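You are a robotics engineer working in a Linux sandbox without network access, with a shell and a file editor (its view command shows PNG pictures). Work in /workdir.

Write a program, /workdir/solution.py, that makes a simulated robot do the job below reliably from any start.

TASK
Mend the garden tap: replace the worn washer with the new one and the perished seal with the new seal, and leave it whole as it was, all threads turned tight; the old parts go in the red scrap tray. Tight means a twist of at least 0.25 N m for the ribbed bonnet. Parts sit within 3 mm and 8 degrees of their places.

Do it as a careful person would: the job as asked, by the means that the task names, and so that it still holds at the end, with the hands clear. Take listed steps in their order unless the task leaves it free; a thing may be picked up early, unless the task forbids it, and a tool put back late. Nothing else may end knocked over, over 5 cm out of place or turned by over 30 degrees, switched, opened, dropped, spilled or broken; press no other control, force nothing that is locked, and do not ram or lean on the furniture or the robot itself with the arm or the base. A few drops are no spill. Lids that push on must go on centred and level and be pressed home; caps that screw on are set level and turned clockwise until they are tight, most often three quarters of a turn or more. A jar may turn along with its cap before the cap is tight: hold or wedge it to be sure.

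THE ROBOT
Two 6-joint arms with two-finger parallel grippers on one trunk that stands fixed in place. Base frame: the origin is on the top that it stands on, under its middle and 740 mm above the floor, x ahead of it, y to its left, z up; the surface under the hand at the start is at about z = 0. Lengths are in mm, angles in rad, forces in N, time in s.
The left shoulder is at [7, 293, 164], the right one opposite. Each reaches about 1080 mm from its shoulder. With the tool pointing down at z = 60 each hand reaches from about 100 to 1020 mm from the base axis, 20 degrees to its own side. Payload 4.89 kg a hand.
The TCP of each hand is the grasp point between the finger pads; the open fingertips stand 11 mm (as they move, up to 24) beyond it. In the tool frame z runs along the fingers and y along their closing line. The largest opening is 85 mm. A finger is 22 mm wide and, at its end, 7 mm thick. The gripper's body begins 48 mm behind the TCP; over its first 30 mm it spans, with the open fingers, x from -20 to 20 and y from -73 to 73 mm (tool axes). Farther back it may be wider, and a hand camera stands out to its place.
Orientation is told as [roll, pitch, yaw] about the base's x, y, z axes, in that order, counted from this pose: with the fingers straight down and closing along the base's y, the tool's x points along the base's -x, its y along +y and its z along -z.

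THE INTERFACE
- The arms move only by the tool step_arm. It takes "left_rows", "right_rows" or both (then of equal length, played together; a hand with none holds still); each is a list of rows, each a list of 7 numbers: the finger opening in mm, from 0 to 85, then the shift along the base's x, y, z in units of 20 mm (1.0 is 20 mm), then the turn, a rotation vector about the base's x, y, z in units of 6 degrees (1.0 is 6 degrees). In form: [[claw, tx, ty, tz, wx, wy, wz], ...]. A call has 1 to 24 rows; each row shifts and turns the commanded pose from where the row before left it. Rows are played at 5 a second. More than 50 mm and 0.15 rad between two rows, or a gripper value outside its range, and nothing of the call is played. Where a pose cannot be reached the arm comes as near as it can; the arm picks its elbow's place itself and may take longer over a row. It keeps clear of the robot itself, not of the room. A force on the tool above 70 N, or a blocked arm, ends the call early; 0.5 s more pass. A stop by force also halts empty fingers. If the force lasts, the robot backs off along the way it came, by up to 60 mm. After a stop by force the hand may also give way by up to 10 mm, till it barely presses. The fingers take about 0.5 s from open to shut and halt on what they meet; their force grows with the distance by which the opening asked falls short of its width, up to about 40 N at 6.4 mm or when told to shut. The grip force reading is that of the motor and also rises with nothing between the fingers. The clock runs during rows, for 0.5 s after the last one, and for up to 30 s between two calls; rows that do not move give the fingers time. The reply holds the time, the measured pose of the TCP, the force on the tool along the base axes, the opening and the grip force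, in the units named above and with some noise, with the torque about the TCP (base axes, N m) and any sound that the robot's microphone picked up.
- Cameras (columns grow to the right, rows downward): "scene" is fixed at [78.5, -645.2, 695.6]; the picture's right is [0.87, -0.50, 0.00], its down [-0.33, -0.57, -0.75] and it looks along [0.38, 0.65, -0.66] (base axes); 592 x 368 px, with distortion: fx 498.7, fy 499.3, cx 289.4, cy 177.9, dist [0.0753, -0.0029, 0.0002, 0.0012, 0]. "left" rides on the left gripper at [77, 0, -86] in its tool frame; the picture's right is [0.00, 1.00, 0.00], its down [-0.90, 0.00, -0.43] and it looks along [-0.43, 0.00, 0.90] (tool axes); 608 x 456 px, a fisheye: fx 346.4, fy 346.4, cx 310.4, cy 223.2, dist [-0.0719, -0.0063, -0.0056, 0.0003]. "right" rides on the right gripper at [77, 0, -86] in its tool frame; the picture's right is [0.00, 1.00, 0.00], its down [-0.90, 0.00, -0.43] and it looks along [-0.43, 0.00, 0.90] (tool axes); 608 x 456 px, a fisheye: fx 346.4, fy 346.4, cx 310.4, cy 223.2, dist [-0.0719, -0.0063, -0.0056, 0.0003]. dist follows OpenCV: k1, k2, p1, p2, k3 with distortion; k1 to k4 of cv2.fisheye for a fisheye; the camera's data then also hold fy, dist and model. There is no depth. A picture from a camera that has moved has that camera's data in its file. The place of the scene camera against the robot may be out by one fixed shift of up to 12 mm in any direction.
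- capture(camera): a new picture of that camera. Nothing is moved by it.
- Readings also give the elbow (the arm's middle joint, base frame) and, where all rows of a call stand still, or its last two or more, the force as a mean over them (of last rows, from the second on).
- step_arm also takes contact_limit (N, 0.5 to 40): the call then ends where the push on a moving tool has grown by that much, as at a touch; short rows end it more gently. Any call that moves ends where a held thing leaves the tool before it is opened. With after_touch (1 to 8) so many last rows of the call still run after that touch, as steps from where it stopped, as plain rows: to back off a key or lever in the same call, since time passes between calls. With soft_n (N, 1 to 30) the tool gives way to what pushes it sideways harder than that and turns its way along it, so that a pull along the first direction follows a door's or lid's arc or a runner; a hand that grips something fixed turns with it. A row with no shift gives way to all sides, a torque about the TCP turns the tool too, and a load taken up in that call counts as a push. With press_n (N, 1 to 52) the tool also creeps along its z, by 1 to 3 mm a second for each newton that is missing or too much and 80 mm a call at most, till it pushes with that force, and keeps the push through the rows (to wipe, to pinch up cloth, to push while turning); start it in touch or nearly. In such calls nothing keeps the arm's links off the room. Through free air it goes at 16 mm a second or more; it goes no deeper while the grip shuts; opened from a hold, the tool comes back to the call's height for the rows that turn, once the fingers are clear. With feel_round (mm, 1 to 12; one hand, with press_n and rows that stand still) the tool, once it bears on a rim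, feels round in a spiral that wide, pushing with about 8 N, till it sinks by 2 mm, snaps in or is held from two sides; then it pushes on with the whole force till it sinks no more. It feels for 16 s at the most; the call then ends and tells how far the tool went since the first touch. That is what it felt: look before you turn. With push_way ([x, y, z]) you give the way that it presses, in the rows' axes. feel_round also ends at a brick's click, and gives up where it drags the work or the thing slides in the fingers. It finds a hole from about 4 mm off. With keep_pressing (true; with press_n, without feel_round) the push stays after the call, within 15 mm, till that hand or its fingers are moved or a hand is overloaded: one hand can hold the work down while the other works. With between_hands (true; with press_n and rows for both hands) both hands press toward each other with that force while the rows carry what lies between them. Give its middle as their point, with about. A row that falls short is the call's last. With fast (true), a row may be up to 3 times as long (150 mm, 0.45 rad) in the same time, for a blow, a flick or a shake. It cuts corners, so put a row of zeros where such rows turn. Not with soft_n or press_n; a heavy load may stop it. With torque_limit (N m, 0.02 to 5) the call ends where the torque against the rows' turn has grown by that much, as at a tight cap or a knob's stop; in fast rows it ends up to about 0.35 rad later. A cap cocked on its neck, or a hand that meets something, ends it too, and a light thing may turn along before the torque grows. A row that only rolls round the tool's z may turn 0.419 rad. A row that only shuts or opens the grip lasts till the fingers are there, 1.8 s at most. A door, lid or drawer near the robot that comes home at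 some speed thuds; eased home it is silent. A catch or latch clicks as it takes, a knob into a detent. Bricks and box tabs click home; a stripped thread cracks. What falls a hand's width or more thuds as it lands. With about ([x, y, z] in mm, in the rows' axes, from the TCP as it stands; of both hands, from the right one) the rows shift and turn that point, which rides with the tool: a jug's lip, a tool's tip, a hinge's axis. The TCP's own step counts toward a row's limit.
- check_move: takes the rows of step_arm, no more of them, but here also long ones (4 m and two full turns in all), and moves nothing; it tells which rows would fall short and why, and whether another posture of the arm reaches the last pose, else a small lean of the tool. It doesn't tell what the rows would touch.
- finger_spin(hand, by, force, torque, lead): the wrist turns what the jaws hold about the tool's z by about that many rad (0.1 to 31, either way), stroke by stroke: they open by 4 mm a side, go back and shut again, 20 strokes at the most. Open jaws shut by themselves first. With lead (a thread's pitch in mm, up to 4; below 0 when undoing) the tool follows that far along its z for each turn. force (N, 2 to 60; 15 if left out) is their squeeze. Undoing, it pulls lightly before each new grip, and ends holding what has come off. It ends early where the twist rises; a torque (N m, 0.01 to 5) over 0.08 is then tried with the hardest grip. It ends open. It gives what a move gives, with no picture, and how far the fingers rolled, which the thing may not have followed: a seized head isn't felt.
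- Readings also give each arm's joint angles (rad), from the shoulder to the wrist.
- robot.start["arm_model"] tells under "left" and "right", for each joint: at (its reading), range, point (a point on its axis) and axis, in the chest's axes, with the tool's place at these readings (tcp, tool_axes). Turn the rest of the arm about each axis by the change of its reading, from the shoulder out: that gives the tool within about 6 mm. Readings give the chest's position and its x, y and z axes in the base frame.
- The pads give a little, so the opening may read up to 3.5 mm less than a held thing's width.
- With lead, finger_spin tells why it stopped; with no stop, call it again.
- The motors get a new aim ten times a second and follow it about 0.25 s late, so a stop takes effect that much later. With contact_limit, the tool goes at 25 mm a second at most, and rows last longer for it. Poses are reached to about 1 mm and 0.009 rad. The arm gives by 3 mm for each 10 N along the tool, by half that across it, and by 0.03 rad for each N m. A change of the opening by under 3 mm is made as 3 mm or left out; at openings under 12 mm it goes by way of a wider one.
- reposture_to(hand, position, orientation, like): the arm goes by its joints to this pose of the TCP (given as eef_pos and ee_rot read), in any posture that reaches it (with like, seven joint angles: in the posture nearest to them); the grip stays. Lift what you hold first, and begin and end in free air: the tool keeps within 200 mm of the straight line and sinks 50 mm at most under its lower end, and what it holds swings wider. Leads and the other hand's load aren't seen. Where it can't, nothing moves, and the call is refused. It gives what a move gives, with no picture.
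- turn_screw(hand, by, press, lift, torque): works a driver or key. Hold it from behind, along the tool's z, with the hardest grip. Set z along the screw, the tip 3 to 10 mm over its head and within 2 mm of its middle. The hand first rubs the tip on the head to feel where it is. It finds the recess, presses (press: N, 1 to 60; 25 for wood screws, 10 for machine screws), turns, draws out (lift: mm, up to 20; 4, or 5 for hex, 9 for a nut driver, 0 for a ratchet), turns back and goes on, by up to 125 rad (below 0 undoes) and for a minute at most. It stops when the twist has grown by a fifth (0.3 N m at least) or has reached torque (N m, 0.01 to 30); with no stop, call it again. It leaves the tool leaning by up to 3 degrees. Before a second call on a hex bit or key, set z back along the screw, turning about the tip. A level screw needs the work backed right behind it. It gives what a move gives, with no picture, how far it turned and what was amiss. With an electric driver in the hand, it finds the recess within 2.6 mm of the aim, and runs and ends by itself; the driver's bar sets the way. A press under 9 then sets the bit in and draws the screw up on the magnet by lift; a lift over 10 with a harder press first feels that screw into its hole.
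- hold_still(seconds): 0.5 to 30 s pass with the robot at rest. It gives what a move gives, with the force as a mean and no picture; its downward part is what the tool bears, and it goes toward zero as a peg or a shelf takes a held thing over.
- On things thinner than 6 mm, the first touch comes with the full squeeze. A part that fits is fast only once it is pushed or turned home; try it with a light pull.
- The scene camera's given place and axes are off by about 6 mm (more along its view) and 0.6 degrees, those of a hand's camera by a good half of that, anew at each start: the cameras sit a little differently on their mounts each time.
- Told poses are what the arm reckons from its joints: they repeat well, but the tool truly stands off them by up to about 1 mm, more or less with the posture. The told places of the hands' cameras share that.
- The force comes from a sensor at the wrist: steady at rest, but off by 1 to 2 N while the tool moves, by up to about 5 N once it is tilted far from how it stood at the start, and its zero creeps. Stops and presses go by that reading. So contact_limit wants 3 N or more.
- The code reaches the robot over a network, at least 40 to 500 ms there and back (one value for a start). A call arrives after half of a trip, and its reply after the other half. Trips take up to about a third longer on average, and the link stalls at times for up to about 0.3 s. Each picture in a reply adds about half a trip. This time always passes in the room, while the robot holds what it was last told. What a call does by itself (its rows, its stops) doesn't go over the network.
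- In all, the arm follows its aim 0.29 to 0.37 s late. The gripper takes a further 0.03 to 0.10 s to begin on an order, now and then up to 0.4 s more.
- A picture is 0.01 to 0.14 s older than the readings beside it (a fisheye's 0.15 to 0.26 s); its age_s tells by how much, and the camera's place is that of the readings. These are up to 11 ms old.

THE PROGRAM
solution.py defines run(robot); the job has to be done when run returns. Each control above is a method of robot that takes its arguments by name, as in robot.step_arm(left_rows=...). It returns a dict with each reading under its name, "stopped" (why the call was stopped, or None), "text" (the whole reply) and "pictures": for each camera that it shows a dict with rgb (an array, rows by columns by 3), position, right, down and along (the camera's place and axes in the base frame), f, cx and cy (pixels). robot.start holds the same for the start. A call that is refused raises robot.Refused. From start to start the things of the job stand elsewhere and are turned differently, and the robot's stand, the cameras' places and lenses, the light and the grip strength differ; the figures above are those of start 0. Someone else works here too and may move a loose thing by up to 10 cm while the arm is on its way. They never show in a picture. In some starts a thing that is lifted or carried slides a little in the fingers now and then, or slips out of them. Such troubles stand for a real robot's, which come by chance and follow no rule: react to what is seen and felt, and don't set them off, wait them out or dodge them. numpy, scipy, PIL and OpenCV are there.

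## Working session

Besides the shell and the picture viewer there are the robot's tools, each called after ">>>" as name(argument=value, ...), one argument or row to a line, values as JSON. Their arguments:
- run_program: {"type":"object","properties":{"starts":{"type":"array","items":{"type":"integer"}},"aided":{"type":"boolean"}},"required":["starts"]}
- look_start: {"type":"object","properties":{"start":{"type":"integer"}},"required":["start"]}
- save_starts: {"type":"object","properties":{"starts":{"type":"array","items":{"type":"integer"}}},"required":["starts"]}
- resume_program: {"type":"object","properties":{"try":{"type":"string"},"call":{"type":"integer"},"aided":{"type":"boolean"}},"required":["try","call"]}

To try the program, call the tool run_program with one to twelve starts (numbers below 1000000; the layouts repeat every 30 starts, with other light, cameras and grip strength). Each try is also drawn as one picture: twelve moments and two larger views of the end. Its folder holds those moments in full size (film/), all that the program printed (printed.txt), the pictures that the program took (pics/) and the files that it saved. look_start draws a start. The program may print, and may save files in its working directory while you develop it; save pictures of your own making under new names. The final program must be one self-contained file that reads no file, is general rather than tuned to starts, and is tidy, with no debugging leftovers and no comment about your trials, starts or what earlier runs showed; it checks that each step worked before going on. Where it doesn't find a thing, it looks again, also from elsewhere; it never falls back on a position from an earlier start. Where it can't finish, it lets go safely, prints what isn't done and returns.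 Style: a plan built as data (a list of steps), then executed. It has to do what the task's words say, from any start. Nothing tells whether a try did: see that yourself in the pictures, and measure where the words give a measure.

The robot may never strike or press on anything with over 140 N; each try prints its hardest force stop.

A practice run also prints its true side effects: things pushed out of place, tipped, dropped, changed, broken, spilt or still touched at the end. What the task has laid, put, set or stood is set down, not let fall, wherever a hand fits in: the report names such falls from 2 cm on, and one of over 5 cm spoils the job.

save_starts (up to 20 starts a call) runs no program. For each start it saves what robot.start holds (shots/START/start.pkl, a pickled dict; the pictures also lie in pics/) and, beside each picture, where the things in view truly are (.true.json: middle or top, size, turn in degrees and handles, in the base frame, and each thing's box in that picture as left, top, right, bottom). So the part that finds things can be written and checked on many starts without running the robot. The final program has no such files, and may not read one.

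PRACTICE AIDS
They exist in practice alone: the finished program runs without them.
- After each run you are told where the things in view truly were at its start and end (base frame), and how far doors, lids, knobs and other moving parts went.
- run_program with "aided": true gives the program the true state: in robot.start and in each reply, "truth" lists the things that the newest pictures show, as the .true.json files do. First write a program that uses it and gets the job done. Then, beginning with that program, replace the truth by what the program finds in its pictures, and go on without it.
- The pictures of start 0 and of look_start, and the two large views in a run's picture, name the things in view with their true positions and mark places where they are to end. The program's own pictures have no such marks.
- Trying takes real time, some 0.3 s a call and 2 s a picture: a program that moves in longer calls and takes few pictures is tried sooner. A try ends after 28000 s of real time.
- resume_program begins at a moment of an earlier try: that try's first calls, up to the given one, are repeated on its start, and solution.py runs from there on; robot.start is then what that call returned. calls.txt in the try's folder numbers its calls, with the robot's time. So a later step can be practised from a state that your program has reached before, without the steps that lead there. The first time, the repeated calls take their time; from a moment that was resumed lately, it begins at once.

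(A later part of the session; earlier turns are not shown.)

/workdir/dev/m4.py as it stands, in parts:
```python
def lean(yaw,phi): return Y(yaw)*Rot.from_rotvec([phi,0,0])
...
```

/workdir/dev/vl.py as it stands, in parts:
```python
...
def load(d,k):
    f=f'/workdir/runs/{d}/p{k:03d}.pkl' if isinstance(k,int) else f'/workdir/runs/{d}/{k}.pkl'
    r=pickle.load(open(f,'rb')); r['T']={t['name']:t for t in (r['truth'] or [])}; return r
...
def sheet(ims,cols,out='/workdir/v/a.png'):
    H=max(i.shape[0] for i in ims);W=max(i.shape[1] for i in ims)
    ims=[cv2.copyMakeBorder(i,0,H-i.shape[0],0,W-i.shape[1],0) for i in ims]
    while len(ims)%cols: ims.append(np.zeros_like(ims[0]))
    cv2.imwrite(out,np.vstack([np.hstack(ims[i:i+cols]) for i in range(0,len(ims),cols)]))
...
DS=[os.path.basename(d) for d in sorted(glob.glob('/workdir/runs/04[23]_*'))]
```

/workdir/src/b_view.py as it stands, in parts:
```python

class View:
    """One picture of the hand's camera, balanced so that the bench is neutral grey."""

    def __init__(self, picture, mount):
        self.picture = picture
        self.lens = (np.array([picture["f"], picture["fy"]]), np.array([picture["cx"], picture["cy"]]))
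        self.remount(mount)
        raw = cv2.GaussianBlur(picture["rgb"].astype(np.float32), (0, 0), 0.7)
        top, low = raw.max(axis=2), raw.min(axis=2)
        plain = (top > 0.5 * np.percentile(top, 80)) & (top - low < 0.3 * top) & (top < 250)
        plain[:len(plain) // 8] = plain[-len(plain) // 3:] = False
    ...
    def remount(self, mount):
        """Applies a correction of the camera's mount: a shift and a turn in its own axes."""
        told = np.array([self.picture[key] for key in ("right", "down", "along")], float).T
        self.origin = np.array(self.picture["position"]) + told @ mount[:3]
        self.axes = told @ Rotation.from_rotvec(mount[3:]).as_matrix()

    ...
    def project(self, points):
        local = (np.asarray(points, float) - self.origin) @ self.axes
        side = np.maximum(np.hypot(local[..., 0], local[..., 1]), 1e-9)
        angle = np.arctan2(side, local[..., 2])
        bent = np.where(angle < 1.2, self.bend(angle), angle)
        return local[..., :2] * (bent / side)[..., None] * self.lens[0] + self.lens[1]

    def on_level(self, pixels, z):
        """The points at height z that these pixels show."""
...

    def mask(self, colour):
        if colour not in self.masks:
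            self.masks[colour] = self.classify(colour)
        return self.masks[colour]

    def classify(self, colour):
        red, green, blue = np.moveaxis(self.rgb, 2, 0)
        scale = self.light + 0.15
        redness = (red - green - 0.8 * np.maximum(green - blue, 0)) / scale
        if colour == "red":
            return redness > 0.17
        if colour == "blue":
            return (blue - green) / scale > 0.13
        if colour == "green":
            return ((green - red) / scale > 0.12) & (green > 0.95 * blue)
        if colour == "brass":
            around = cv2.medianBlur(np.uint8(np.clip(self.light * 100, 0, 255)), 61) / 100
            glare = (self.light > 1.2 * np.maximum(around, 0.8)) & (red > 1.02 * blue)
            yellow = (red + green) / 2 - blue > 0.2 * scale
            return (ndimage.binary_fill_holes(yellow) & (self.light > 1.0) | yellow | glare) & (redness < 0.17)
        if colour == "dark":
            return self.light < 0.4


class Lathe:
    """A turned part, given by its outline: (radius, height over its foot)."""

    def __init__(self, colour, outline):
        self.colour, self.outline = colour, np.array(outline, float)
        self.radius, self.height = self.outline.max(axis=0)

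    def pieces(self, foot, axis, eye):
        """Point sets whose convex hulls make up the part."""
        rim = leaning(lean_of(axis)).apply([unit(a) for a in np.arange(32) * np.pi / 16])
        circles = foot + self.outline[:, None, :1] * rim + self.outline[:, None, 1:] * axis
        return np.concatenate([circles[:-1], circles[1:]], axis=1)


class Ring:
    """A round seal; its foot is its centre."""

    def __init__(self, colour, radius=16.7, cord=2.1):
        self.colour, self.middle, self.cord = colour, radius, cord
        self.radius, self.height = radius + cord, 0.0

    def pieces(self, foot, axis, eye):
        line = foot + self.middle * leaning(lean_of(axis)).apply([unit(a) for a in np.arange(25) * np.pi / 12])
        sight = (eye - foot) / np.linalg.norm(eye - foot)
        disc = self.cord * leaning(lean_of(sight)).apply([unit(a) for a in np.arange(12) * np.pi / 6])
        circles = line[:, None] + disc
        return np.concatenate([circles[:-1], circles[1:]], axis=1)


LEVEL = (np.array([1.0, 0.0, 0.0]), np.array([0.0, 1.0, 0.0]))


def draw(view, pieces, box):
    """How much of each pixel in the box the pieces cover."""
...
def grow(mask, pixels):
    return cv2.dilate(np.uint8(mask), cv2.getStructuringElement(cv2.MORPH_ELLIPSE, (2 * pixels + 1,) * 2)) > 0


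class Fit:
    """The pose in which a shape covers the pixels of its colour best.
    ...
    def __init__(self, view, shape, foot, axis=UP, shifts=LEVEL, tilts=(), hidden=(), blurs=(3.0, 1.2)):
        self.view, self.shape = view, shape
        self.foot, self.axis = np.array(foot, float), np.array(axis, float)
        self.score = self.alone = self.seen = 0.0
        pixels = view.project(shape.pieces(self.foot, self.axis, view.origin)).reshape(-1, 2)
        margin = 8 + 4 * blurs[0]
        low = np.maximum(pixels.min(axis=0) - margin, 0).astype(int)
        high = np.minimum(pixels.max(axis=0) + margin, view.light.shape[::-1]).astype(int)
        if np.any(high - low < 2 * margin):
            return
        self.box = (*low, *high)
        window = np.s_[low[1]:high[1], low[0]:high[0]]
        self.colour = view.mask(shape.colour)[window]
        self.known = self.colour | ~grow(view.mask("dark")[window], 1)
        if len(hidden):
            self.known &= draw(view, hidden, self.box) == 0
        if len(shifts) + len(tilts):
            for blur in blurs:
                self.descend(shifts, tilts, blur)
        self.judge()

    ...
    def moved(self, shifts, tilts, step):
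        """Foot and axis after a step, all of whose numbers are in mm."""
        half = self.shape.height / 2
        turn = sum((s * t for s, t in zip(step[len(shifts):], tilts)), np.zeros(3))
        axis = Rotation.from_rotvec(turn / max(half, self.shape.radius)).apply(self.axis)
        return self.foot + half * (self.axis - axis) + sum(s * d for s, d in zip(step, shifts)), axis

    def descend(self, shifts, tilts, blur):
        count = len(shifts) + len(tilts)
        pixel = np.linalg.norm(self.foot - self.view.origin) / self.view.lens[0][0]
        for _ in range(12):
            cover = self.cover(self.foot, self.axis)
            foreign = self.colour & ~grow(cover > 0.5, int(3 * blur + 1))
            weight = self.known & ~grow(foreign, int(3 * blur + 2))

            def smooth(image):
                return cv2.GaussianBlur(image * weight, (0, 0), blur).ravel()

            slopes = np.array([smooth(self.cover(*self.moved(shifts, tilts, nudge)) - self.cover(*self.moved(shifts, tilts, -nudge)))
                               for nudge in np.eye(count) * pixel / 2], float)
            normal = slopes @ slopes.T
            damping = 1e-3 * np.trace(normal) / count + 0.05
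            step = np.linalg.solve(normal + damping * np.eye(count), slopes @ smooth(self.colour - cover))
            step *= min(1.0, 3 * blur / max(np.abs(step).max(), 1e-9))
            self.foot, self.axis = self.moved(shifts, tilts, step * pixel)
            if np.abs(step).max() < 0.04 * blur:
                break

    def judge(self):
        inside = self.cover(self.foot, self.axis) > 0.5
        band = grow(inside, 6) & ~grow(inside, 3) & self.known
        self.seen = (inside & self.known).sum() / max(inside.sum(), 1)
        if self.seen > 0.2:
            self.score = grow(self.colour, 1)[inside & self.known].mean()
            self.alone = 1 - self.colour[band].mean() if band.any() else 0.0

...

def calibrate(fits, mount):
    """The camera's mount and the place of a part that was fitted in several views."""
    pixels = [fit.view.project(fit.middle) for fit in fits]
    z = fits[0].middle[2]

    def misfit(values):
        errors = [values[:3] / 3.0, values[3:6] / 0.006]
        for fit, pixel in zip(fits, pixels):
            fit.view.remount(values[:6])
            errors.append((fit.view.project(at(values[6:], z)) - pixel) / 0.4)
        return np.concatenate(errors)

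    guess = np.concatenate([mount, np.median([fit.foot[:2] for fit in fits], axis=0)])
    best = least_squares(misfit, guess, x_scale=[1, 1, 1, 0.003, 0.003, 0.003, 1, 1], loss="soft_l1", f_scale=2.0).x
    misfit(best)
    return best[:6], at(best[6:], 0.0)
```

View /workdir/v/a.png

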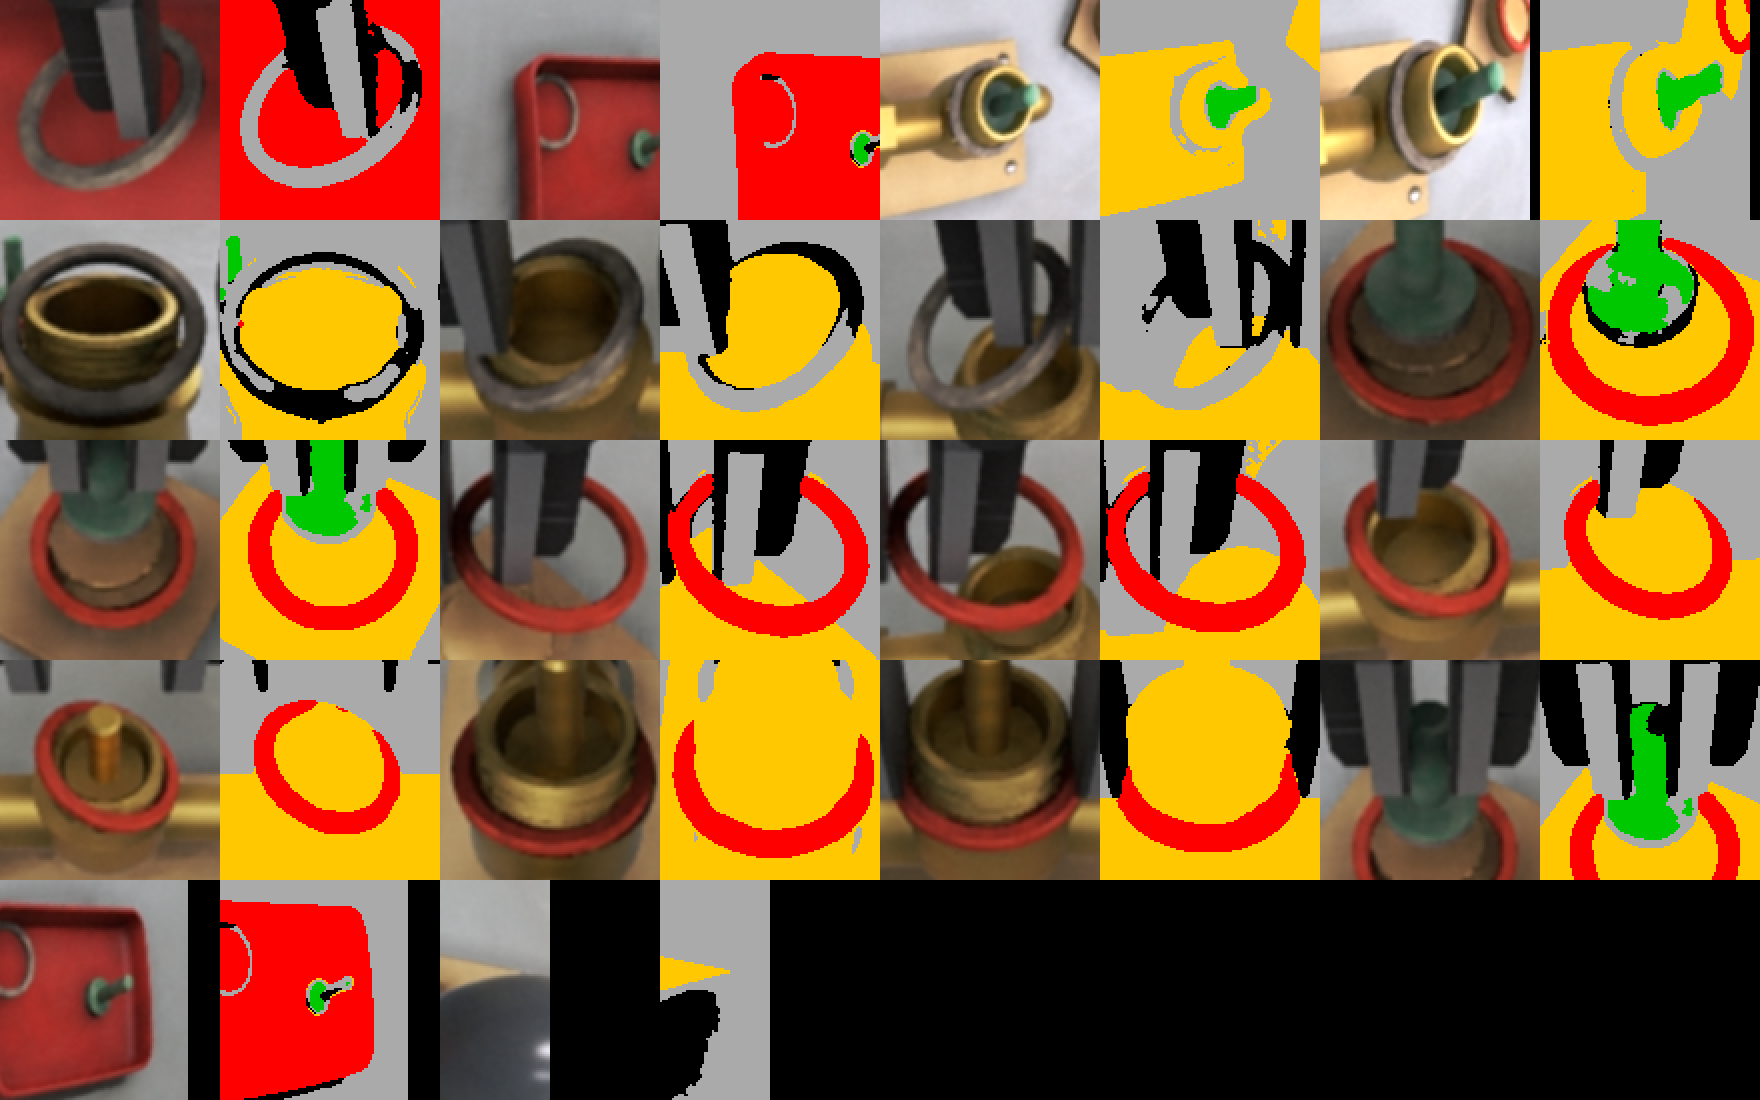

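```bash
cd /workdir/src; cat > a_hand.py <<'EOF'
"""Mends the garden tap with the right arm and its camera.

Lengths are in mm, angles in rad, forces in N. The tap is stripped from the top down, the old
washer and seal go to the scrap tray, the new ones go in, and the tap is closed again.
"""
import cv2
import numpy as np
from scipy import ndimage
from scipy.optimize import least_squares
from scipy.spatial.transform import Rotation

AHEAD, LEFT, UP = np.eye(3)
LEVEL = (AHEAD, LEFT)


class Trouble(Exception):
    """A step did not work."""


# ------------------------------------------------------------------------------------ geometry

def unit(angle):
    return np.array([np.cos(angle), np.sin(angle), 0.0])


def bearing(vector):
    return np.arctan2(vector[1], vector[0])


def at(point, z):
    return np.array([point[0], point[1], z], float)


def apart(first, second):
    """The distance between two points as seen from above."""
    return np.hypot(first[0] - second[0], first[1] - second[1])


def wrap(angle, period=2 * np.pi):
    return (angle + period / 2) % period - period / 2


def leaning(lean):
    """The rotation about a level axis that a two-number lean stands for."""
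    return Rotation.from_rotvec([lean[0], lean[1], 0.0])


def lean_of(axis):
    """The lean that takes the upright to this axis."""
    side = np.cross(UP, axis)[:2]
    size = np.linalg.norm(side)
    return side * np.arctan2(size, axis[2]) / size if size > 1e-9 else np.array([np.pi * (axis[2] < 0), 0.0])


def tipped(towards, angle):
    """The upright, tipped by an angle towards a level direction."""
    return UP * np.cos(angle) + towards * np.sin(angle)


def pose(point, yaw, axis=UP):
    """A hand pose: x, y, z, the roll about the fingers, and the lean of the wrist over them."""
    return np.array([*point, yaw, *lean_of(axis)], float)


def turn_of(where):
    return leaning(where[4:]) * Rotation.from_rotvec(UP * where[3])


def pose_from(point, turn, near_yaw):
    axis = turn.apply(UP)
    yaw = (leaning(lean_of(axis)).inv() * turn).as_rotvec()[2]
    return pose(point, near_yaw + wrap(yaw - near_yaw), axis)


def shifted(where, shift, roll=0.0):
    return where + np.array([*shift, roll, 0.0, 0.0])


def at_height(where, z):
    return shifted(where, UP * (z - where[2]))


def line(start, goal, step=45.0, swing=0.14):
    """Poses from start to goal, at most step mm and swing rad apart."""
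    span = goal - start
    count = int(np.ceil(max(np.linalg.norm(span[:3]) / step, np.linalg.norm(span[3:]) / swing, 1)))
    return [start + span * k / count for k in range(1, count + 1)]


def fingertip(opening):
    """How far the fingertips stand beyond the TCP."""
    return np.interp(opening, [8, 20, 38, 45, 60, 85], [24.6, 24.1, 22.8, 21.7, 19.0, 11.0])


# ---------------------------------------------------------------------------------------- arm

class Hand:
    """One arm: keeps its commanded pose (aim) and turns poses into rows."""

    def __init__(self, robot, side):
        self.robot, self.side = robot, side
        self.aim = np.zeros(6)
        self.read(robot.start, trust=1.0)
        self.opening = min(85.0, self.width)

    def read(self, reply, trust):
        """Takes in a reply; trust is how far the aim is drawn to the measured pose."""
        self.stopped, self.text = reply["stopped"], reply["text"]
        self.width = reply[f"{self.side}_width"]
        self.force = np.array(reply[f"{self.side}_wrist_force"])
        self.torque = np.array(reply[f"{self.side}_torque"])
        self.point = np.array(reply[f"{self.side}_eef_pos"])
        self.turn = Rotation.from_euler("xyz", reply[f"{self.side}_ee_rot"])
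        self.pose = pose_from(self.point, self.turn, self.aim[3])
        self.aim = self.aim + trust * (self.pose - self.aim)

    def rows(self, poses):
        rows, last = [], self.aim
        for where in poses:
            turn = (turn_of(where) * turn_of(last).inv()).as_rotvec() / np.radians(6)
            rows.append([float(v) for v in (self.opening, *(where[:3] - last[:3]) / 20, *turn)])
            last = where
        return {f"{self.side}_rows": rows}

    def play(self, poses, free=False, **options):
        """Runs a row for each pose and tells whether it got to the last; free: it ends touching nothing."""
        heard = ""
        for first in range(0, len(poses), 24):
            part, yaw = poses[first:first + 24], self.aim[3]
            reply = self.robot.step_arm(**self.rows(part), **options)
            short = bool(reply["stopped"]) or "out of reach" in reply["text"]
            self.aim = np.array(part[-1], float)
            if short:
                self.aim[3] = (yaw + self.aim[3]) / 2
            self.read(reply, trust=1.0 if short else 0.5 if free else 0.0)
            self.text = heard = heard + self.text
            if short:
                return False
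        return True

    def move(self, goal, step=45.0, swing=0.14, rest=0, **options):
        return self.play(line(self.aim, goal, step, swing) + [goal] * rest, **options)

    def lift(self, height, step=45.0, **options):
        return self.move(shifted(self.aim, UP * height), step, **options)

    def roll(self, angle, rise=0.0, swing=0.39, **options):
        return self.move(shifted(self.aim, UP * rise, angle), swing=swing, **options)

    def touches(self, goal, step=2.0, limit=3.0):
        """Moves gently towards a pose and tells whether it met something."""
        self.move(goal, step, contact_limit=limit)
        return bool(self.stopped)

    def grip(self, opening, rows=2):
        self.opening = opening
        self.play([self.aim] * rows)

    def reaches(self, *waypoints):
        poses = [self.aim]
        for goal in waypoints:
            poses += line(poses[-1], goal, step=400.0, swing=1.0)
        return "fall short" not in self.robot.check_move(**self.rows(poses[1:]))["text"]

    def fingers(self):
        """The corners of both fingers, which hide what lies behind them."""
        inner, tip = self.width / 2, fingertip(self.width)
        corners = np.array([(x, y, z) for x in (-11.5, 11.5) for y in (inner - 0.5, inner + 9) for z in (-tip - 0.5, 30)])
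        return [self.point + self.turn.apply(corners * [1, side, 1]) for side in (1, -1)]

    def picture(self):
        return self.robot.capture(camera=self.side)["pictures"][self.side]
EOF
python - <<'EOF'
s=open('b_view.py').read()
s=s.replace('''

class View:''','''

# ------------------------------------------------------------------------------------- vision

class View:''')
s=s.replace('''            return ((green - red) / scale > 0.12) & (green > 0.95 * blue)''','''            return ((green - red) / scale > 0.08) & (green > blue) & (self.light < 0.9)''')
s=s.replace('''        if colour == "dark":
            return self.light < 0.4
''','''        if colour == "dark":
            return self.light < 0.4
        plain = self.light - self.rgb.min(axis=2) < 0.2 * scale
        if colour == "dull":
            around = cv2.medianBlur(np.uint8(np.clip(self.rgb * 100, 0, 255)), 21) / 100
            return plain & (around.max(axis=2) - self.light + np.ptp(around, axis=2) - np.ptp(self.rgb, axis=2) > 0.14)
        edges = ndimage.gaussian_gradient_magnitude(np.log(scale), 1.2) > 0.022
        regions, _ = ndimage.label(~grow(edges | ~plain | (self.light < 0.22), 5))
        sizes = np.bincount(regions.ravel())
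        return grow((sizes > 0.04 * regions.size)[regions] & (regions > 0), 6)
''')
s=s.replace('''    def classify(self, colour):
''','''    def classify(self, colour):
        """The pixels that are red, blue, green, brass, dark, dull (a thin grey thing) or bare bench."""
''')
s=s.replace('''    def mask(self, colour):''','''    def shows(self, colour, points):
        """Which of the points fall on this colour."""
        pixels = self.project(points)
        return ndimage.map_coordinates(np.uint8(self.mask(colour)), [pixels[..., 1], pixels[..., 0]], order=0) > 0

    def blobs(self, colour):
        """The outlines of this colour's patches."""
        joined = cv2.morphologyEx(np.uint8(self.mask(colour)), cv2.MORPH_CLOSE, np.ones((3, 3)))
        outlines = cv2.findContours(joined, cv2.RETR_EXTERNAL, cv2.CHAIN_APPROX_NONE)[0]
        return [outline[:, 0] for outline in outlines if len(outline) > 16]

    def mask(self, colour):''')
s=s.replace('''LEVEL = (np.array([1.0, 0.0, 0.0]), np.array([0.0, 1.0, 0.0]))


''','')
s=s.replace('''        self.known = self.colour | ~grow(view.mask("dark")[window], 1)
        if len(hidden):
            self.known &= draw(view, hidden, self.box) == 0
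''','''        unknown = grow(view.mask("dark")[window], 1) | (draw(view, hidden, self.box) > 0)
        if shape.colour == "brass":
            unknown |= view.mask("red")[window]
        self.known = self.colour | ~unknown
''')
s=s.replace('''

def calibrate(''','''

def candidates(view, shape, z, hidden=()):
    """Fits of the shape, standing at height z, to each patch of its colour and about its size."""
    fits = []
    for outline in view.blobs(shape.colour):
        foot = at(view.on_level(outline.mean(axis=0), z + shape.height / 3), z)
        model = view.project(shape.pieces(foot, UP, view.origin)).reshape(-1, 2)
        areas = [cv2.contourArea(cv2.convexHull(np.float32(points))) for points in (outline, model)]
        if 0.55 * areas[1] < areas[0] < 1.3 * areas[1] + 1.5 * len(outline) and apart(foot, view.origin) < 500:
            fit = Fit(view, shape, foot, hidden=hidden)
            if fit.score > 0.88 and fit.alone > 0.85 and fit.seen > 0.7:
                fits.append(fit)
    return fits


def agreed(fits, within):
    """The place that most views agree on; printed look-alikes shift from view to view."""
    groups = [[other for other in fits if apart(other.foot, fit.foot) < within] for fit in fits]
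    best = max(groups, key=lambda group: sum(fit.score * fit.alone - 0.6 for fit in group), default=[])
    return np.median([fit.foot for fit in best], axis=0) if len(best) >= 2 else None


def board_heading(views, centre, ends, half_width):
    """The direction of a wooden board that runs between two distances from the centre."""
    def outline(margin):
        along = np.linspace(ends[0] - margin, ends[1] + margin, 25)
        across = np.linspace(-half_width - margin, half_width + margin, 12)
        return np.array([(a, b) for a in along for b in across[[0, -1]]] + [(a, b) for a in along[[0, -1]] for b in across])

    angles, scores = np.radians(np.arange(-180, 180)), 0.0
    frames = np.array([[unit(a), unit(a + np.pi / 2)] for a in angles])
    for view in views:
        for margin in (-5, -3, -1, 1, 3, 5):
            scores = scores - np.sign(margin) * view.shows("brass", centre + outline(margin) @ frames).mean(axis=1)
    return angles[np.argmax(ndimage.gaussian_filter1d(scores, 2, mode="wrap"))]


def tray_in(view):
    """The middle of the red tray and the direction of its long side, if all of it shows."""
    for outline in view.blobs("red"):
        rim = np.float32(view.on_level(outline, TRAY_RIM - 3)[:, :2])
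        middle, sides, angle = cv2.minAreaRect(rim)
        if np.allclose(sorted(sides), [92, 132], atol=11) and cv2.contourArea(rim) > 0.85 * np.prod(sides):
            return at(middle, TRAY_FLOOR), np.radians(angle + 90 * (sides[0] < sides[1]))
    return None


def calibrate(''')
open('b_view.py','w').write(s)
EOF
cat > c_parts.py <<'EOF'


# -------------------------------------------------------------------------------------- parts

TRAY_RIM, TRAY_FLOOR = 22.0, 4.0
BOBBIN_PLATE, BOBBIN_SEAT, BOBBIN_TOP = 8.0, 21.0, 22.0
TAP_BOARD, SEAL_SEAT, NECK_RIM = 10.0, 90.0, 102.0
LEAD = 2.0 / (2 * np.pi)
FLAT = np.pi / 6
NECK = Lathe("brass", [(14, 0), (14, NECK_RIM - SEAL_SEAT + 2)])
WASHER_OUTLINE = [(9.5, 3), (9.5, 7), (4, 7), (4, 33)]


class Part:
    """A loose part of the tap: how it is held, and where it is.

    grip: the TCP's height over its foot; width and opening: the jaws on it and round it;
    seat: its foot's height in the tap; place: "tap", "hand", "bench", "tray" or "lost"."""

    def __init__(self, name, shape, grip, width, opening, seat, place):
        self.name, self.shape, self.seat, self.place = name, shape, seat, place
        self.grip, self.width, self.opening = grip, width, opening
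        self.foot, self.axis, self.twist = None, UP, 0.0


def tap_parts():
    wheel = Lathe("blue", [(9, 0), (9, 7.5), (20.3, 7.5), (20.3, 20), (17.5, 22.5)])
    bonnet = Lathe("brass", [(19, 0), (19, 14), (17, 15), (12, 22), (12, 37)])
    spindle = Lathe("brass", [(10, 0), (10, 8), (6.5, 8), (6.5, 43), (5, 43), (5, 60)])
    parts = [Part("handwheel", wheel, 22.7, 40.5, 60, 140.5, "tap"),
             Part("bonnet", bonnet, 24.6, 38.0, 56, 92.4, "tap"),
             Part("spindle", spindle, 55.5, 12.5, 32, 94.5, "tap"),
             Part("worn washer", Lathe("green", WASHER_OUTLINE), 44.5, 7.9, 24, 88.0, "tap"),
             Part("new washer", Lathe("brass", WASHER_OUTLINE), 44.5, 7.9, 24, 88.0, "lost"),
             Part("old seal", Ring("dull"), 22.0, 7.9, 18, SEAL_SEAT, "tap"),
             Part("new seal", Ring("red"), 22.0, 7.9, 18, SEAL_SEAT, "lost")]
    return {part.name: part for part in parts}
EOF
cd ..; cat > dev/t5.py <<'EOF'
exec(open('/workdir/dev/vl.py').read())
import time
PT=tap_parts(); ims=[]
for d in DS:
    t0=time.time()
    R=[load(d,k) for k in range(1,11)]; T={}
    for r in R: T.update(r['T'])
    mount=np.zeros(6); V=[View(r['pic'],mount) for r in R]
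    C=sum([candidates(v,PT['handwheel'].shape,140.5) for v in V[:4]],[]); w=agreed(C,15); out=[len(C),(w-T['blue handwheel']['centre'])[:2]]
    mount,tap=pickle.load(open('/workdir/dev/mounts.pkl','rb'))[d]
    for v in V: v.remount(mount)
    for n,z in (('new washer',0),('new seal',21)):
        C=sum([candidates(v,PT[n].shape,z) for v in V],[]); w=agreed(C,6); good=sum(apart(f.foot,T[n]['centre'])<6 for f in C); out+=[n,good,len(C)-good,None if w is None else (w-T[n]['centre'])[:2]]
    tr=[t for t in map(tray_in,V) if t]; out+=['tray',len(tr),(np.median([t[0] for t in tr],axis=0)-T['red scrap tray']['centre'])[:2],np.degrees(tr[0][1]).round()]
    out+=['head',np.degrees(board_heading(V[4:],at(tap,10),(-65,130),37)).round(1)]
    n=len(glob.glob(f'/workdir/runs/{d}/p*.pkl')); v=View(load(d,n-1)['pic'],mount)
    out+=['blk',np.degrees(wrap(board_heading([v],at(Fit(v,PT['new seal'].shape,T['new seal']['centre']).foot,8),(-30,30),30)-np.radians(T['new seal']['yaw']),np.pi/2)).round(1)]
    g=np.stack(np.meshgrid(np.arange(0,640,4.),np.arange(-480,440,4.),[0.],indexing='ij'),-1)[:,:,0]
    b=sum(v.shows('bare',g).astype(int) for v in V)
    ims.append(cv2.resize(np.uint8(np.minimum(b,3)*80)[::-1,::-1],None,fx=2,fy=2,interpolation=cv2.INTER_NEAREST))
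    print(d,*out,'%.1fs'%(time.time()-t0))
sheet(ims,4)
EOF
python dev/t5.py
```

```text
042_start31 4 [6.4 0.9] new washer 9 6 [0.42 0.34] new seal 9 0 [0.41 0.3 ] tray 4 [-0.09 -0.02] 90.0 head 90.0 blk -1.0 1.8s
043_start33 5 [-2.02 -2.67] new washer 9 5 [-0.48  0.27] new seal 10 0 [-0.15 -0.41] tray 4 [-0.57  0.28] 90.0 head 90.0 blk 0.0 1.9s
043_start35 4 [-6.22  0.45] new washer 8 7 [-0.03  0.53] new seal 9 0 [-0.4  -0.63] tray 4 [-0.57 -0.33] 90.0 head 90.0 blk 0.0 2.0s
043_start36 4 [-1.71  2.29] new washer 8 7 [-0.14  0.51] new seal 9 0 [0.17 0.2 ] tray 4 [-0.07 -0.07] 90.0 head 91.0 blk 0.0 2.5s
043_start38 4 [-0.8  -3.45] new washer 6 7 [ 0.4  -0.79] new seal 9 0 [-0.23 -0.66] tray 4 [-0.15 -0.97] 90.0 head 90.0 blk -0.0 2.0s
043_start39 3 [-1.25 -3.33] new washer 9 8 [-0.81  0.1 ] new seal 9 0 [-0.27 -0.97] tray 4 [ 0.62 -1.14] 90.0 head 90.0 blk -0.0 2.2s
043_start44 4 [-0.97 -2.58] new washer 7 7 [-1.14  0.13] new seal 10 0 [-0.22  0.39] tray 4 [-0.37 -0.62] 90.0 head 90.0 blk 0.0 2.1s
043_start45 4 [-1.76  5.55] new washer 9 6 [-0.46  1.56] new seal 8 0 [0.26 0.58] tray 5 [-1.21  1.18] 90.0 head 90.0 blk 0.0 2.3s
043_start47 4 [ 2.53 -2.23] new washer 7 11 [ 0.5  -0.42] new seal 9 0 [ 0.02 -0.77] tray 4 [ 0.9  -0.53] 90.0 head 90.0 blk 0.0 1.9s
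043_start50 4 [-5.2  -0.96] new washer 9 4 [ 0.05 -0.57] new seal 9 0 [-0.26 -0.96] tray 4 [ 0.05 -0.67] 90.0 head 90.0 blk 0.0 1.9s
043_start58 4 [-4.82  3.85] new washer 7 8 [-0.25  1.41] new seal 7 0 [-0.95 -0.42] tray 4 [-0.92 -0.34] 90.0 head 90.0 blk 0.0 2.0s
043_start59 4 [-2.64 -2.62] new washer 8 12 [-0.58 -0.2 ] new seal 7 0 [0.64 0.01] tray 6 [0.25 0.1 ] 85.0 head 90.0 blk -1.0 2.2s
```

View /workdir/v/a.png

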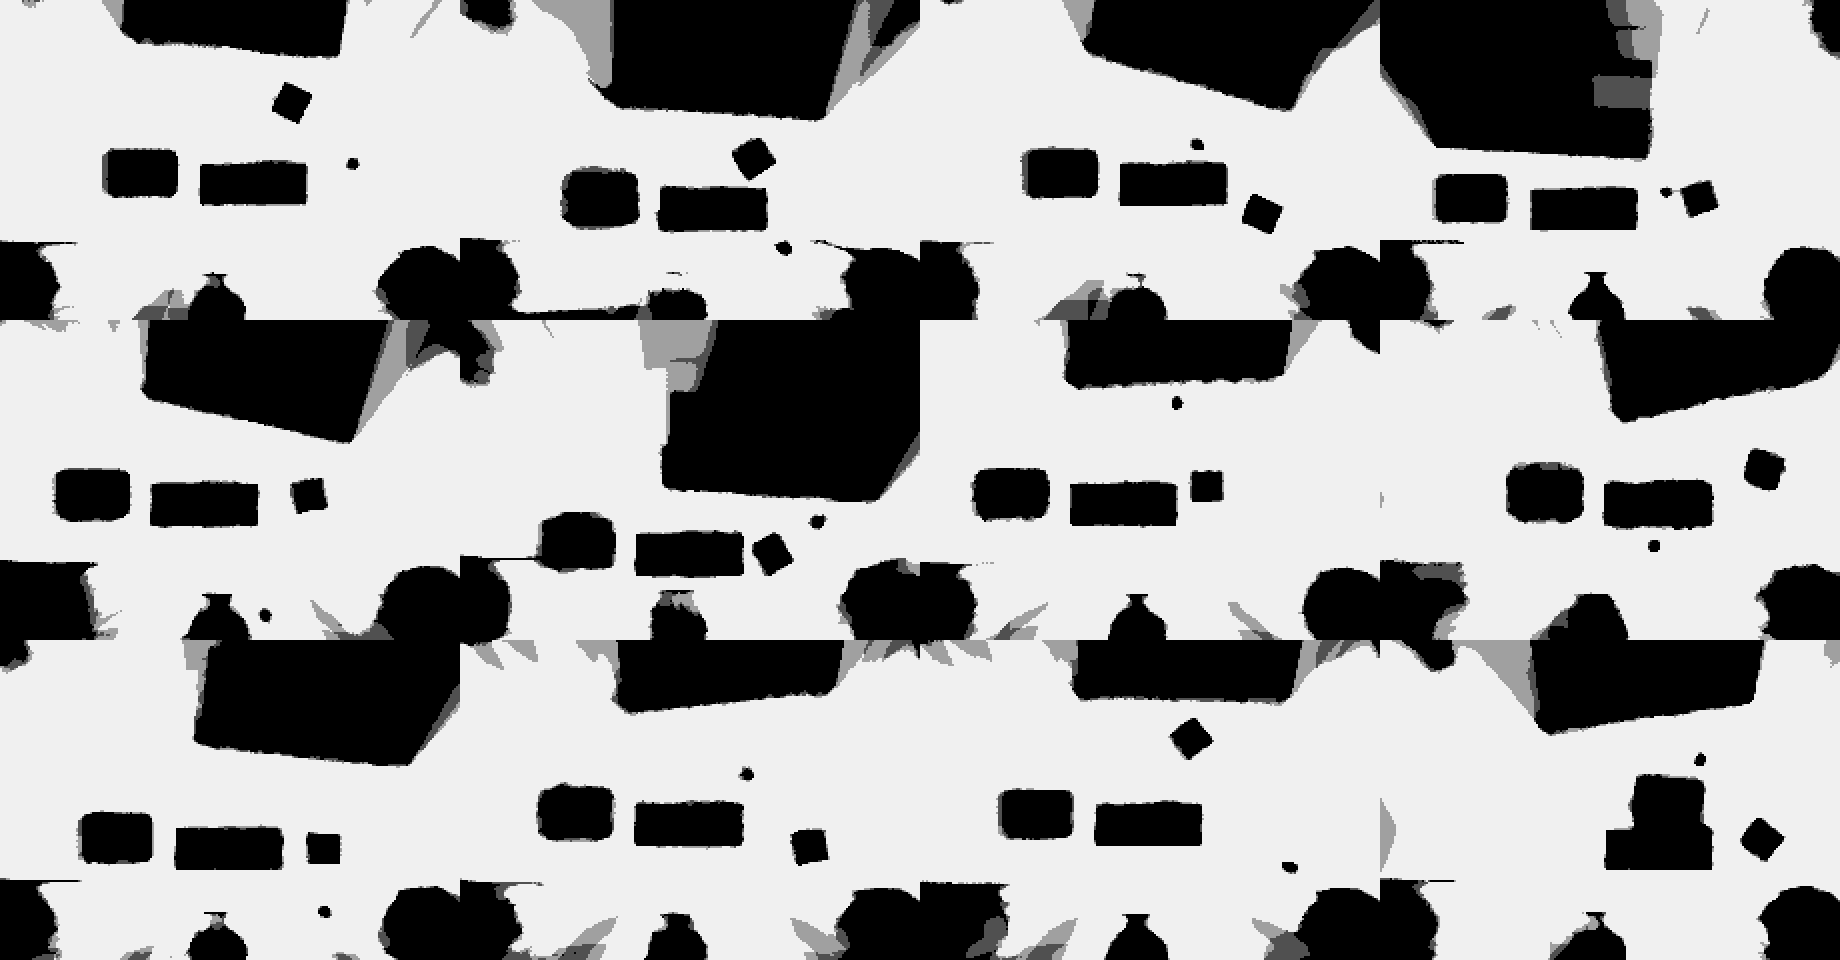

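```bash
cd /workdir; cat > dev/t6.py <<'EOF'
exec(open('/workdir/dev/vl.py').read())
mount=np.load('/workdir/dev/mount0.npy'); PT=tap_parts(); S=PT['new seal'].shape
class H: pass
def fingers(r):
    h=H(); h.width=r['width']; h.point=np.array(r['pos']); h.turn=Rotation.from_matrix(r['rot']); return Hand.fingers(h)
for k in 'b1 b2 b3 b4 b5 h0 h1 h2 h3 h4 i0 i2 s00 s01 s02 s03 r0d j2'.split():
    r=load('036_start0',k); v=View(r['pic'],mount); t=r['T']['new seal']; p=np.array(t['centre'],float)
    hid=fingers(r)+(list(NECK.pieces(np.array([268,-50,88.]),UP,None)) if k[0] in 'isrj' or k in('h1','h2','h3','h4') else [])
    out=[]
    for ax in (UP,tipped(-LEFT,0.4)):
        f=Fit(v,S,p+[1,1,1],ax,shifts=(*LEVEL,UP),tilts=LEVEL,hidden=hid,blurs=(5,2.5,1.5)); out.append(f'{(f.foot-p).round(1)} tilt {np.degrees(f.tilt):.0f} dir {np.degrees(bearing(f.axis)):.0f} s{f.score:.2f} a{f.alone:.2f} seen{f.seen:.2f}')
    print(k,p,t['tilt'],' | '.join(out))
S=PT['old seal'].shape
for d,k in (('036_start0','t1'),('036_start0','k0'),('032_start0','w0c'),('032_start0','p0b')):
    r=load(d,k); v=View(r['pic'],mount); t=r['T']['perished seal']; p=np.array(t['centre'],float)
    f=Fit(v,S,p+[1,1,1],UP,shifts=(*LEVEL,UP),tilts=LEVEL,hidden=fingers(r),blurs=(5,2.5,1.5)); print(k,t['tilt'],f'{(f.foot-p).round(1)} tilt {np.degrees(f.tilt):.0f} dir {np.degrees(bearing(f.axis)):.0f} s{f.score:.2f} a{f.alone:.2f} seen{f.seen:.2f}')
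EOF
python dev/t6.py
```

```text
b1 [ 308. -213.   25.] 0 [ 0.  -1.6  3.8] tilt 1 dir -28 s0.96 a1.00 seen0.91 | [-0.1 -2.3  4.8] tilt 1 dir 31 s0.96 a1.00 seen0.90
b2 [ 308. -213.   22.] 9 [ 0.2 -2.   4.3] tilt 11 dir -70 s0.91 a1.00 seen0.96 | [ 0.2 -2.   4.4] tilt 11 dir -68 s0.91 a1.00 seen0.96
b3 [ 307. -212.   22.] 9 [ 0.8 -5.  12.5] tilt 29 dir -52 s0.98 a1.00 seen0.74 | [ 0.7 -5.5 13.6] tilt 30 dir -50 s0.98 a1.00 seen0.73
b4 [ 307. -212.   23.] 8 [-2.7  0.   6.1] tilt 9 dir -61 s1.00 a0.99 seen0.82 | [-2.5  0.   5.9] tilt 9 dir -63 s1.00 a0.99 seen0.82
b5 [ 307. -212.   57.] 8 [-2.2 -0.1  5.4] tilt 8 dir -72 s1.00 a1.00 seen0.81 | [-2.1 -0.1  5.3] tilt 8 dir -72 s1.00 a1.00 seen0.81
h0 [268. -46. 125.] 20 [-1.6  0.   5.6] tilt 20 dir -83 s1.00 a1.00 seen0.80 | [-1.6  0.   5.6] tilt 20 dir -83 s1.00 a1.00 seen0.80
h1 [268. -52. 102.] 20 [-1.6 -0.9  5.9] tilt 20 dir -81 s1.00 a1.00 seen0.80 | [-0.9 -0.9  5. ] tilt 20 dir -85 s1.00 a1.00 seen0.81
h2 [269. -52. 102.] 20 [-1.9 -0.4  5.4] tilt 20 dir -83 s1.00 a1.00 seen0.81 | [-2.1 -0.3  5.5] tilt 20 dir -83 s1.00 a1.00 seen0.81
h3 [268. -51.  98.] 27 [-1.3 -0.8  5.6] tilt 28 dir -67 s0.98 a1.00 seen0.75 | [-1.3 -0.8  5.7] tilt 28 dir -68 s0.98 a1.00 seen0.75
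h4 [268. -51.  98.] 27 [-0.9 -0.8  5.2] tilt 27 dir -65 s0.97 a1.00 seen0.76 | [-2.2 -1.   7.4] tilt 29 dir -63 s0.97 a1.00 seen0.76
i0 [268. -51.  98.] 27 [-1.2 -0.1  4.4] tilt 27 dir -58 s0.98 a1.00 seen0.70 | [-0.9 -0.1  3.7] tilt 27 dir -58 s0.98 a1.00 seen0.69
i2 [268. -51.  98.] 25 [-2.1  0.2  7.1] tilt 26 dir -60 s0.96 a1.00 seen0.82 | [-2.1  0.2  7.1] tilt 26 dir -60 s0.96 a1.00 seen0.82
s00 [268. -51.  98.] 24 [  1.1 -11.4   6.1] tilt 20 dir -36 s0.91 a0.48 seen0.74 | [ 1.  -5.1  4.2] tilt 24 dir -65 s0.92 a0.69 seen0.95
s01 [268. -50. 100.] 9 [-0.  -2.8  4.7] tilt 11 dir 18 s0.93 a1.00 seen0.87 | [-0.  -3.6  5.9] tilt 11 dir 23 s0.94 a1.00 seen0.85
s02 [268. -50.  96.] 9 [ 0.  -2.7  4.9] tilt 11 dir 13 s0.98 a1.00 seen0.73 | [ 0.  -2.9  5.1] tilt 11 dir 14 s0.98 a1.00 seen0.72
s03 [267. -50.  90.] 0 [ 0.9 -2.   3.8] tilt 1 dir 31 s1.00 a1.00 seen0.64 | [ 0.8 -2.2  4. ] tilt 2 dir 60 s1.00 a1.00 seen0.64
r0d [267. -50.  90.] 0 [-1.4  0.5  6.2] tilt 3 dir -124 s1.00 a1.00 seen0.45 | [-1.6  0.5  6.5] tilt 2 dir -145 s1.00 a1.00 seen0.45
j2 [267. -50.  90.] 0 [1.5 3.9 8.6] tilt 11 dir -48 s0.95 a1.00 seen0.71 | [1.5 3.8 8.2] tilt 12 dir -55 s0.95 a1.00 seen0.70
t1 25 [ 2.   0.5 -0.4] tilt 26 dir 38 s0.82 a0.95 seen0.69
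k0 0 [-18.3  18.2 -43.9] tilt 35 dir 15 s0.35 a0.96 seen0.89
w0c 30 [ 33.3   9.4 -45.7] tilt 25 dir 119 s0.66 a0.94 seen0.48
p0b 25 [  0.9 -12.7  -3.2] tilt 22 dir 87 s0.73 a0.95 seen0.42
```

```bash
cd /workdir; python - <<'EOF'
s=open('src/b_view.py').read()
old=s[s.index("    def descend("):s.index("    def judge(")]
new='''    def descend(self, shifts, tilts, blur):
        """Gauss-Newton steps on blurred pictures; one more unknown takes up the swelling of blurred colour."""
        count = len(shifts) + len(tilts)
        pixel = np.linalg.norm(self.foot - self.view.origin) / self.view.lens[0][0]
        kernel = cv2.getStructuringElement(cv2.MORPH_ELLIPSE, (3, 3))
        for _ in range(12):
            cover = self.cover(self.foot, self.axis)
            foreign = self.colour & ~grow(cover > 0.5, int(3 * blur + 1))
            weight = self.known & ~grow(foreign, int(3 * blur + 2))
            changes = [self.cover(*self.moved(shifts, tilts, nudge)) - self.cover(*self.moved(shifts, tilts, -nudge))
                       for nudge in np.eye(count) * pixel / 2]
            images = changes + [cv2.dilate(cover, kernel) - cover, self.colour - cover]
            *slopes, misfit = [cv2.GaussianBlur(image * weight, (0, 0), blur).ravel() for image in images]
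            normal = np.array(slopes, float) @ np.array(slopes, float).T
            damping = 3e-4 * np.trace(normal) / count + 0.02
            step = np.linalg.solve(normal + damping * np.eye(count + 1), np.array(slopes, float) @ misfit)[:count]
            step *= min(1.0, 3 * blur / max(np.abs(step).max(), 1e-9))
            self.foot, self.axis = self.moved(shifts, tilts, step * pixel)
            if np.abs(step).max() < 0.04 * blur:
                break

'''
s=s.replace(old,new).replace("radius=16.7, cord=2.1","radius=16.8, cord=2.2")
open('src/b_view.py','w').write(s)
EOF
python dev/t6.py; python dev/t2.py | awk 'NR%2==0' | cut -c1-200 | head -5
```

```text
b1 [ 308. -213.   25.] 0 [-0.  -1.7  3.9] tilt 1 dir 50 s0.95 a1.00 seen0.90 | [-0.  -1.8  4. ] tilt 2 dir 50 s0.95 a1.00 seen0.90
b2 [ 308. -213.   22.] 9 [ 0.3 -1.5  3.7] tilt 11 dir -69 s0.91 a1.00 seen0.96 | [ 0.3 -1.4  3.5] tilt 11 dir -69 s0.91 a1.00 seen0.96
b3 [ 307. -212.   22.] 9 [ 0.8 -4.3 11.2] tilt 31 dir -53 s0.98 a1.00 seen0.72 | [-0.6 -4.8 12.3] tilt 39 dir -136 s0.98 a1.00 seen0.70
b4 [ 307. -212.   23.] 8 [-0.7 -0.1  3.3] tilt 8 dir -72 s1.00 a1.00 seen0.82 | [-0.7 -0.2  3.3] tilt 8 dir -72 s1.00 a1.00 seen0.82
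b5 [ 307. -212.   57.] 8 [-0.8 -0.2  3.4] tilt 7 dir -78 s1.00 a1.00 seen0.80 | [-1.  -0.2  3.6] tilt 7 dir -74 s1.00 a1.00 seen0.80
h0 [268. -46. 125.] 20 [-0.4  0.1  3.7] tilt 19 dir -85 s1.00 a1.00 seen0.80 | [-0.2  0.2  3.5] tilt 19 dir -85 s1.00 a1.00 seen0.80
h1 [268. -52. 102.] 20 [ 0.3 -0.7  3. ] tilt 20 dir -86 s1.00 a1.00 seen0.79 | [ 0.3 -0.7  3. ] tilt 20 dir -86 s1.00 a1.00 seen0.79
h2 [269. -52. 102.] 20 [-0.4 -0.1  3. ] tilt 19 dir -86 s1.00 a1.00 seen0.79 | [-0.6 -0.1  3.2] tilt 19 dir -85 s1.00 a1.00 seen0.79
h3 [268. -51.  98.] 27 [ 0.8 -0.5  2. ] tilt 28 dir -68 s0.99 a1.00 seen0.72 | [ 0.7 -0.5  2.2] tilt 28 dir -68 s0.99 a1.00 seen0.72
h4 [268. -51.  98.] 27 [ 1.  -0.4  1. ] tilt 28 dir -63 s0.98 a1.00 seen0.72 | [ 1.1 -0.4  0.7] tilt 28 dir -63 s0.98 a0.99 seen0.72
i0 [268. -51.  98.] 27 [ 3.1 -0.1 -4.6] tilt 26 dir -57 s1.00 a0.98 seen0.65 | [ 2.4 -0.1 -3.3] tilt 27 dir -57 s1.00 a0.99 seen0.66
i2 [268. -51.  98.] 25 [-0.6  0.3  3.3] tilt 26 dir -57 s0.98 a1.00 seen0.77 | [0.  0.3 1.9] tilt 26 dir -58 s0.98 a1.00 seen0.76
s00 [268. -51.  98.] 24 [-0.   5.6 -4.9] tilt 18 dir -46 s0.98 a0.28 seen0.66 | [ 0.8 -0.8  1.6] tilt 27 dir -66 s0.92 a0.69 seen0.94
s01 [268. -50. 100.] 9 [-0.2 -7.9 10.7] tilt 21 dir 61 s0.99 a0.40 seen0.57 | [-0.3 -6.1  8.1] tilt 19 dir 55 s0.98 a0.43 seen0.62
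s02 [268. -50.  96.] 9 [ 0.  -2.5  4.4] tilt 12 dir 26 s1.00 a0.99 seen0.69 | [ 0.  -2.6  4.5] tilt 12 dir 27 s1.00 a1.00 seen0.69
s03 [267. -50.  90.] 0 [0.8 0.1 0.2] tilt 2 dir 32 s1.00 a1.00 seen0.62 | [ 0.8  0.3 -0.1] tilt 2 dir 24 s1.00 a1.00 seen0.62
r0d [267. -50.  90.] 0 [ 2.4 -0.2 -2.2] tilt 6 dir 50 s1.00 a1.00 seen0.49 | [ 2.   0.8 -2.6] tilt 8 dir -16 s1.00 a1.00 seen0.51
j2 [267. -50.  90.] 0 [1.5 3.6 7.7] tilt 12 dir -55 s0.95 a1.00 seen0.71 | [ 1.4  4.6 11. ] tilt 13 dir -56 s0.95 a1.00 seen0.72
t1 25 [1.5 0.2 1.6] tilt 26 dir 42 s0.79 a0.95 seen0.70
k0 0 [  1.2 -16.9   8.4] tilt 13 dir 23 s0.33 a0.97 seen0.92
w0c 30 [  9.6  -0.4 -14.4] tilt 11 dir -88 s0.37 a0.94 seen0.51
p0b 25 [ 0.2 -9.3 -1.4] tilt 20 dir 93 s0.69 a0.97 seen0.45
      [ 0.3 -0.3] 1.00 1.00 | [ 0.3 -0.1] 1.00 1.00 | [ 0.6 -0.3] 1.00 1.00 | [0.7 0.3] 1.00 1.00 | [0.  0.4] 1.00 1.00 | [0.5 0.3] 1.00 1.00
      [ 2. -2.] 0.00 0.00 | [-1.3 -0.1] 1.00 1.00 | [-1.  -0.4] 1.00 1.00 | [-1.  -0.4] 1.00 1.00 | [-1.  -0.1] 1.00 1.00 | [-0.4 -0.1] 1.00 1.00
      [-0.5  0.5] 1.00 1.00 | [-0.4  0.6] 1.00 1.00 | [-0.1  0.7] 1.00 1.00 | [-0.1  0.7] 1.00 1.00 | [-0.5 -0.2] 1.00 1.00 | [-0.2  0.1] 1.00 1.00
      [0.8 0.5] 0.91 1.00 | [-0.4  0.2] 1.00 1.00 | [0.2 0. ] 1.00 1.00 | [0.6 0.4] 1.00 1.00 | [-0.1  0.2] 1.00 1.00 | [ 0.4 -0.4] 1.00 1.00
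      [ 2. -2.] 0.00 0.00 | [-0.9 -0.7] 0.99 1.00 | [ 0.5 -1.3] 1.00 1.00 | [ 0.9 -1.2] 1.00 1.00 | [-0.5 -0.6] 1.00 1.00 | [ 0.4 -0.4] 1.00 1.00
```

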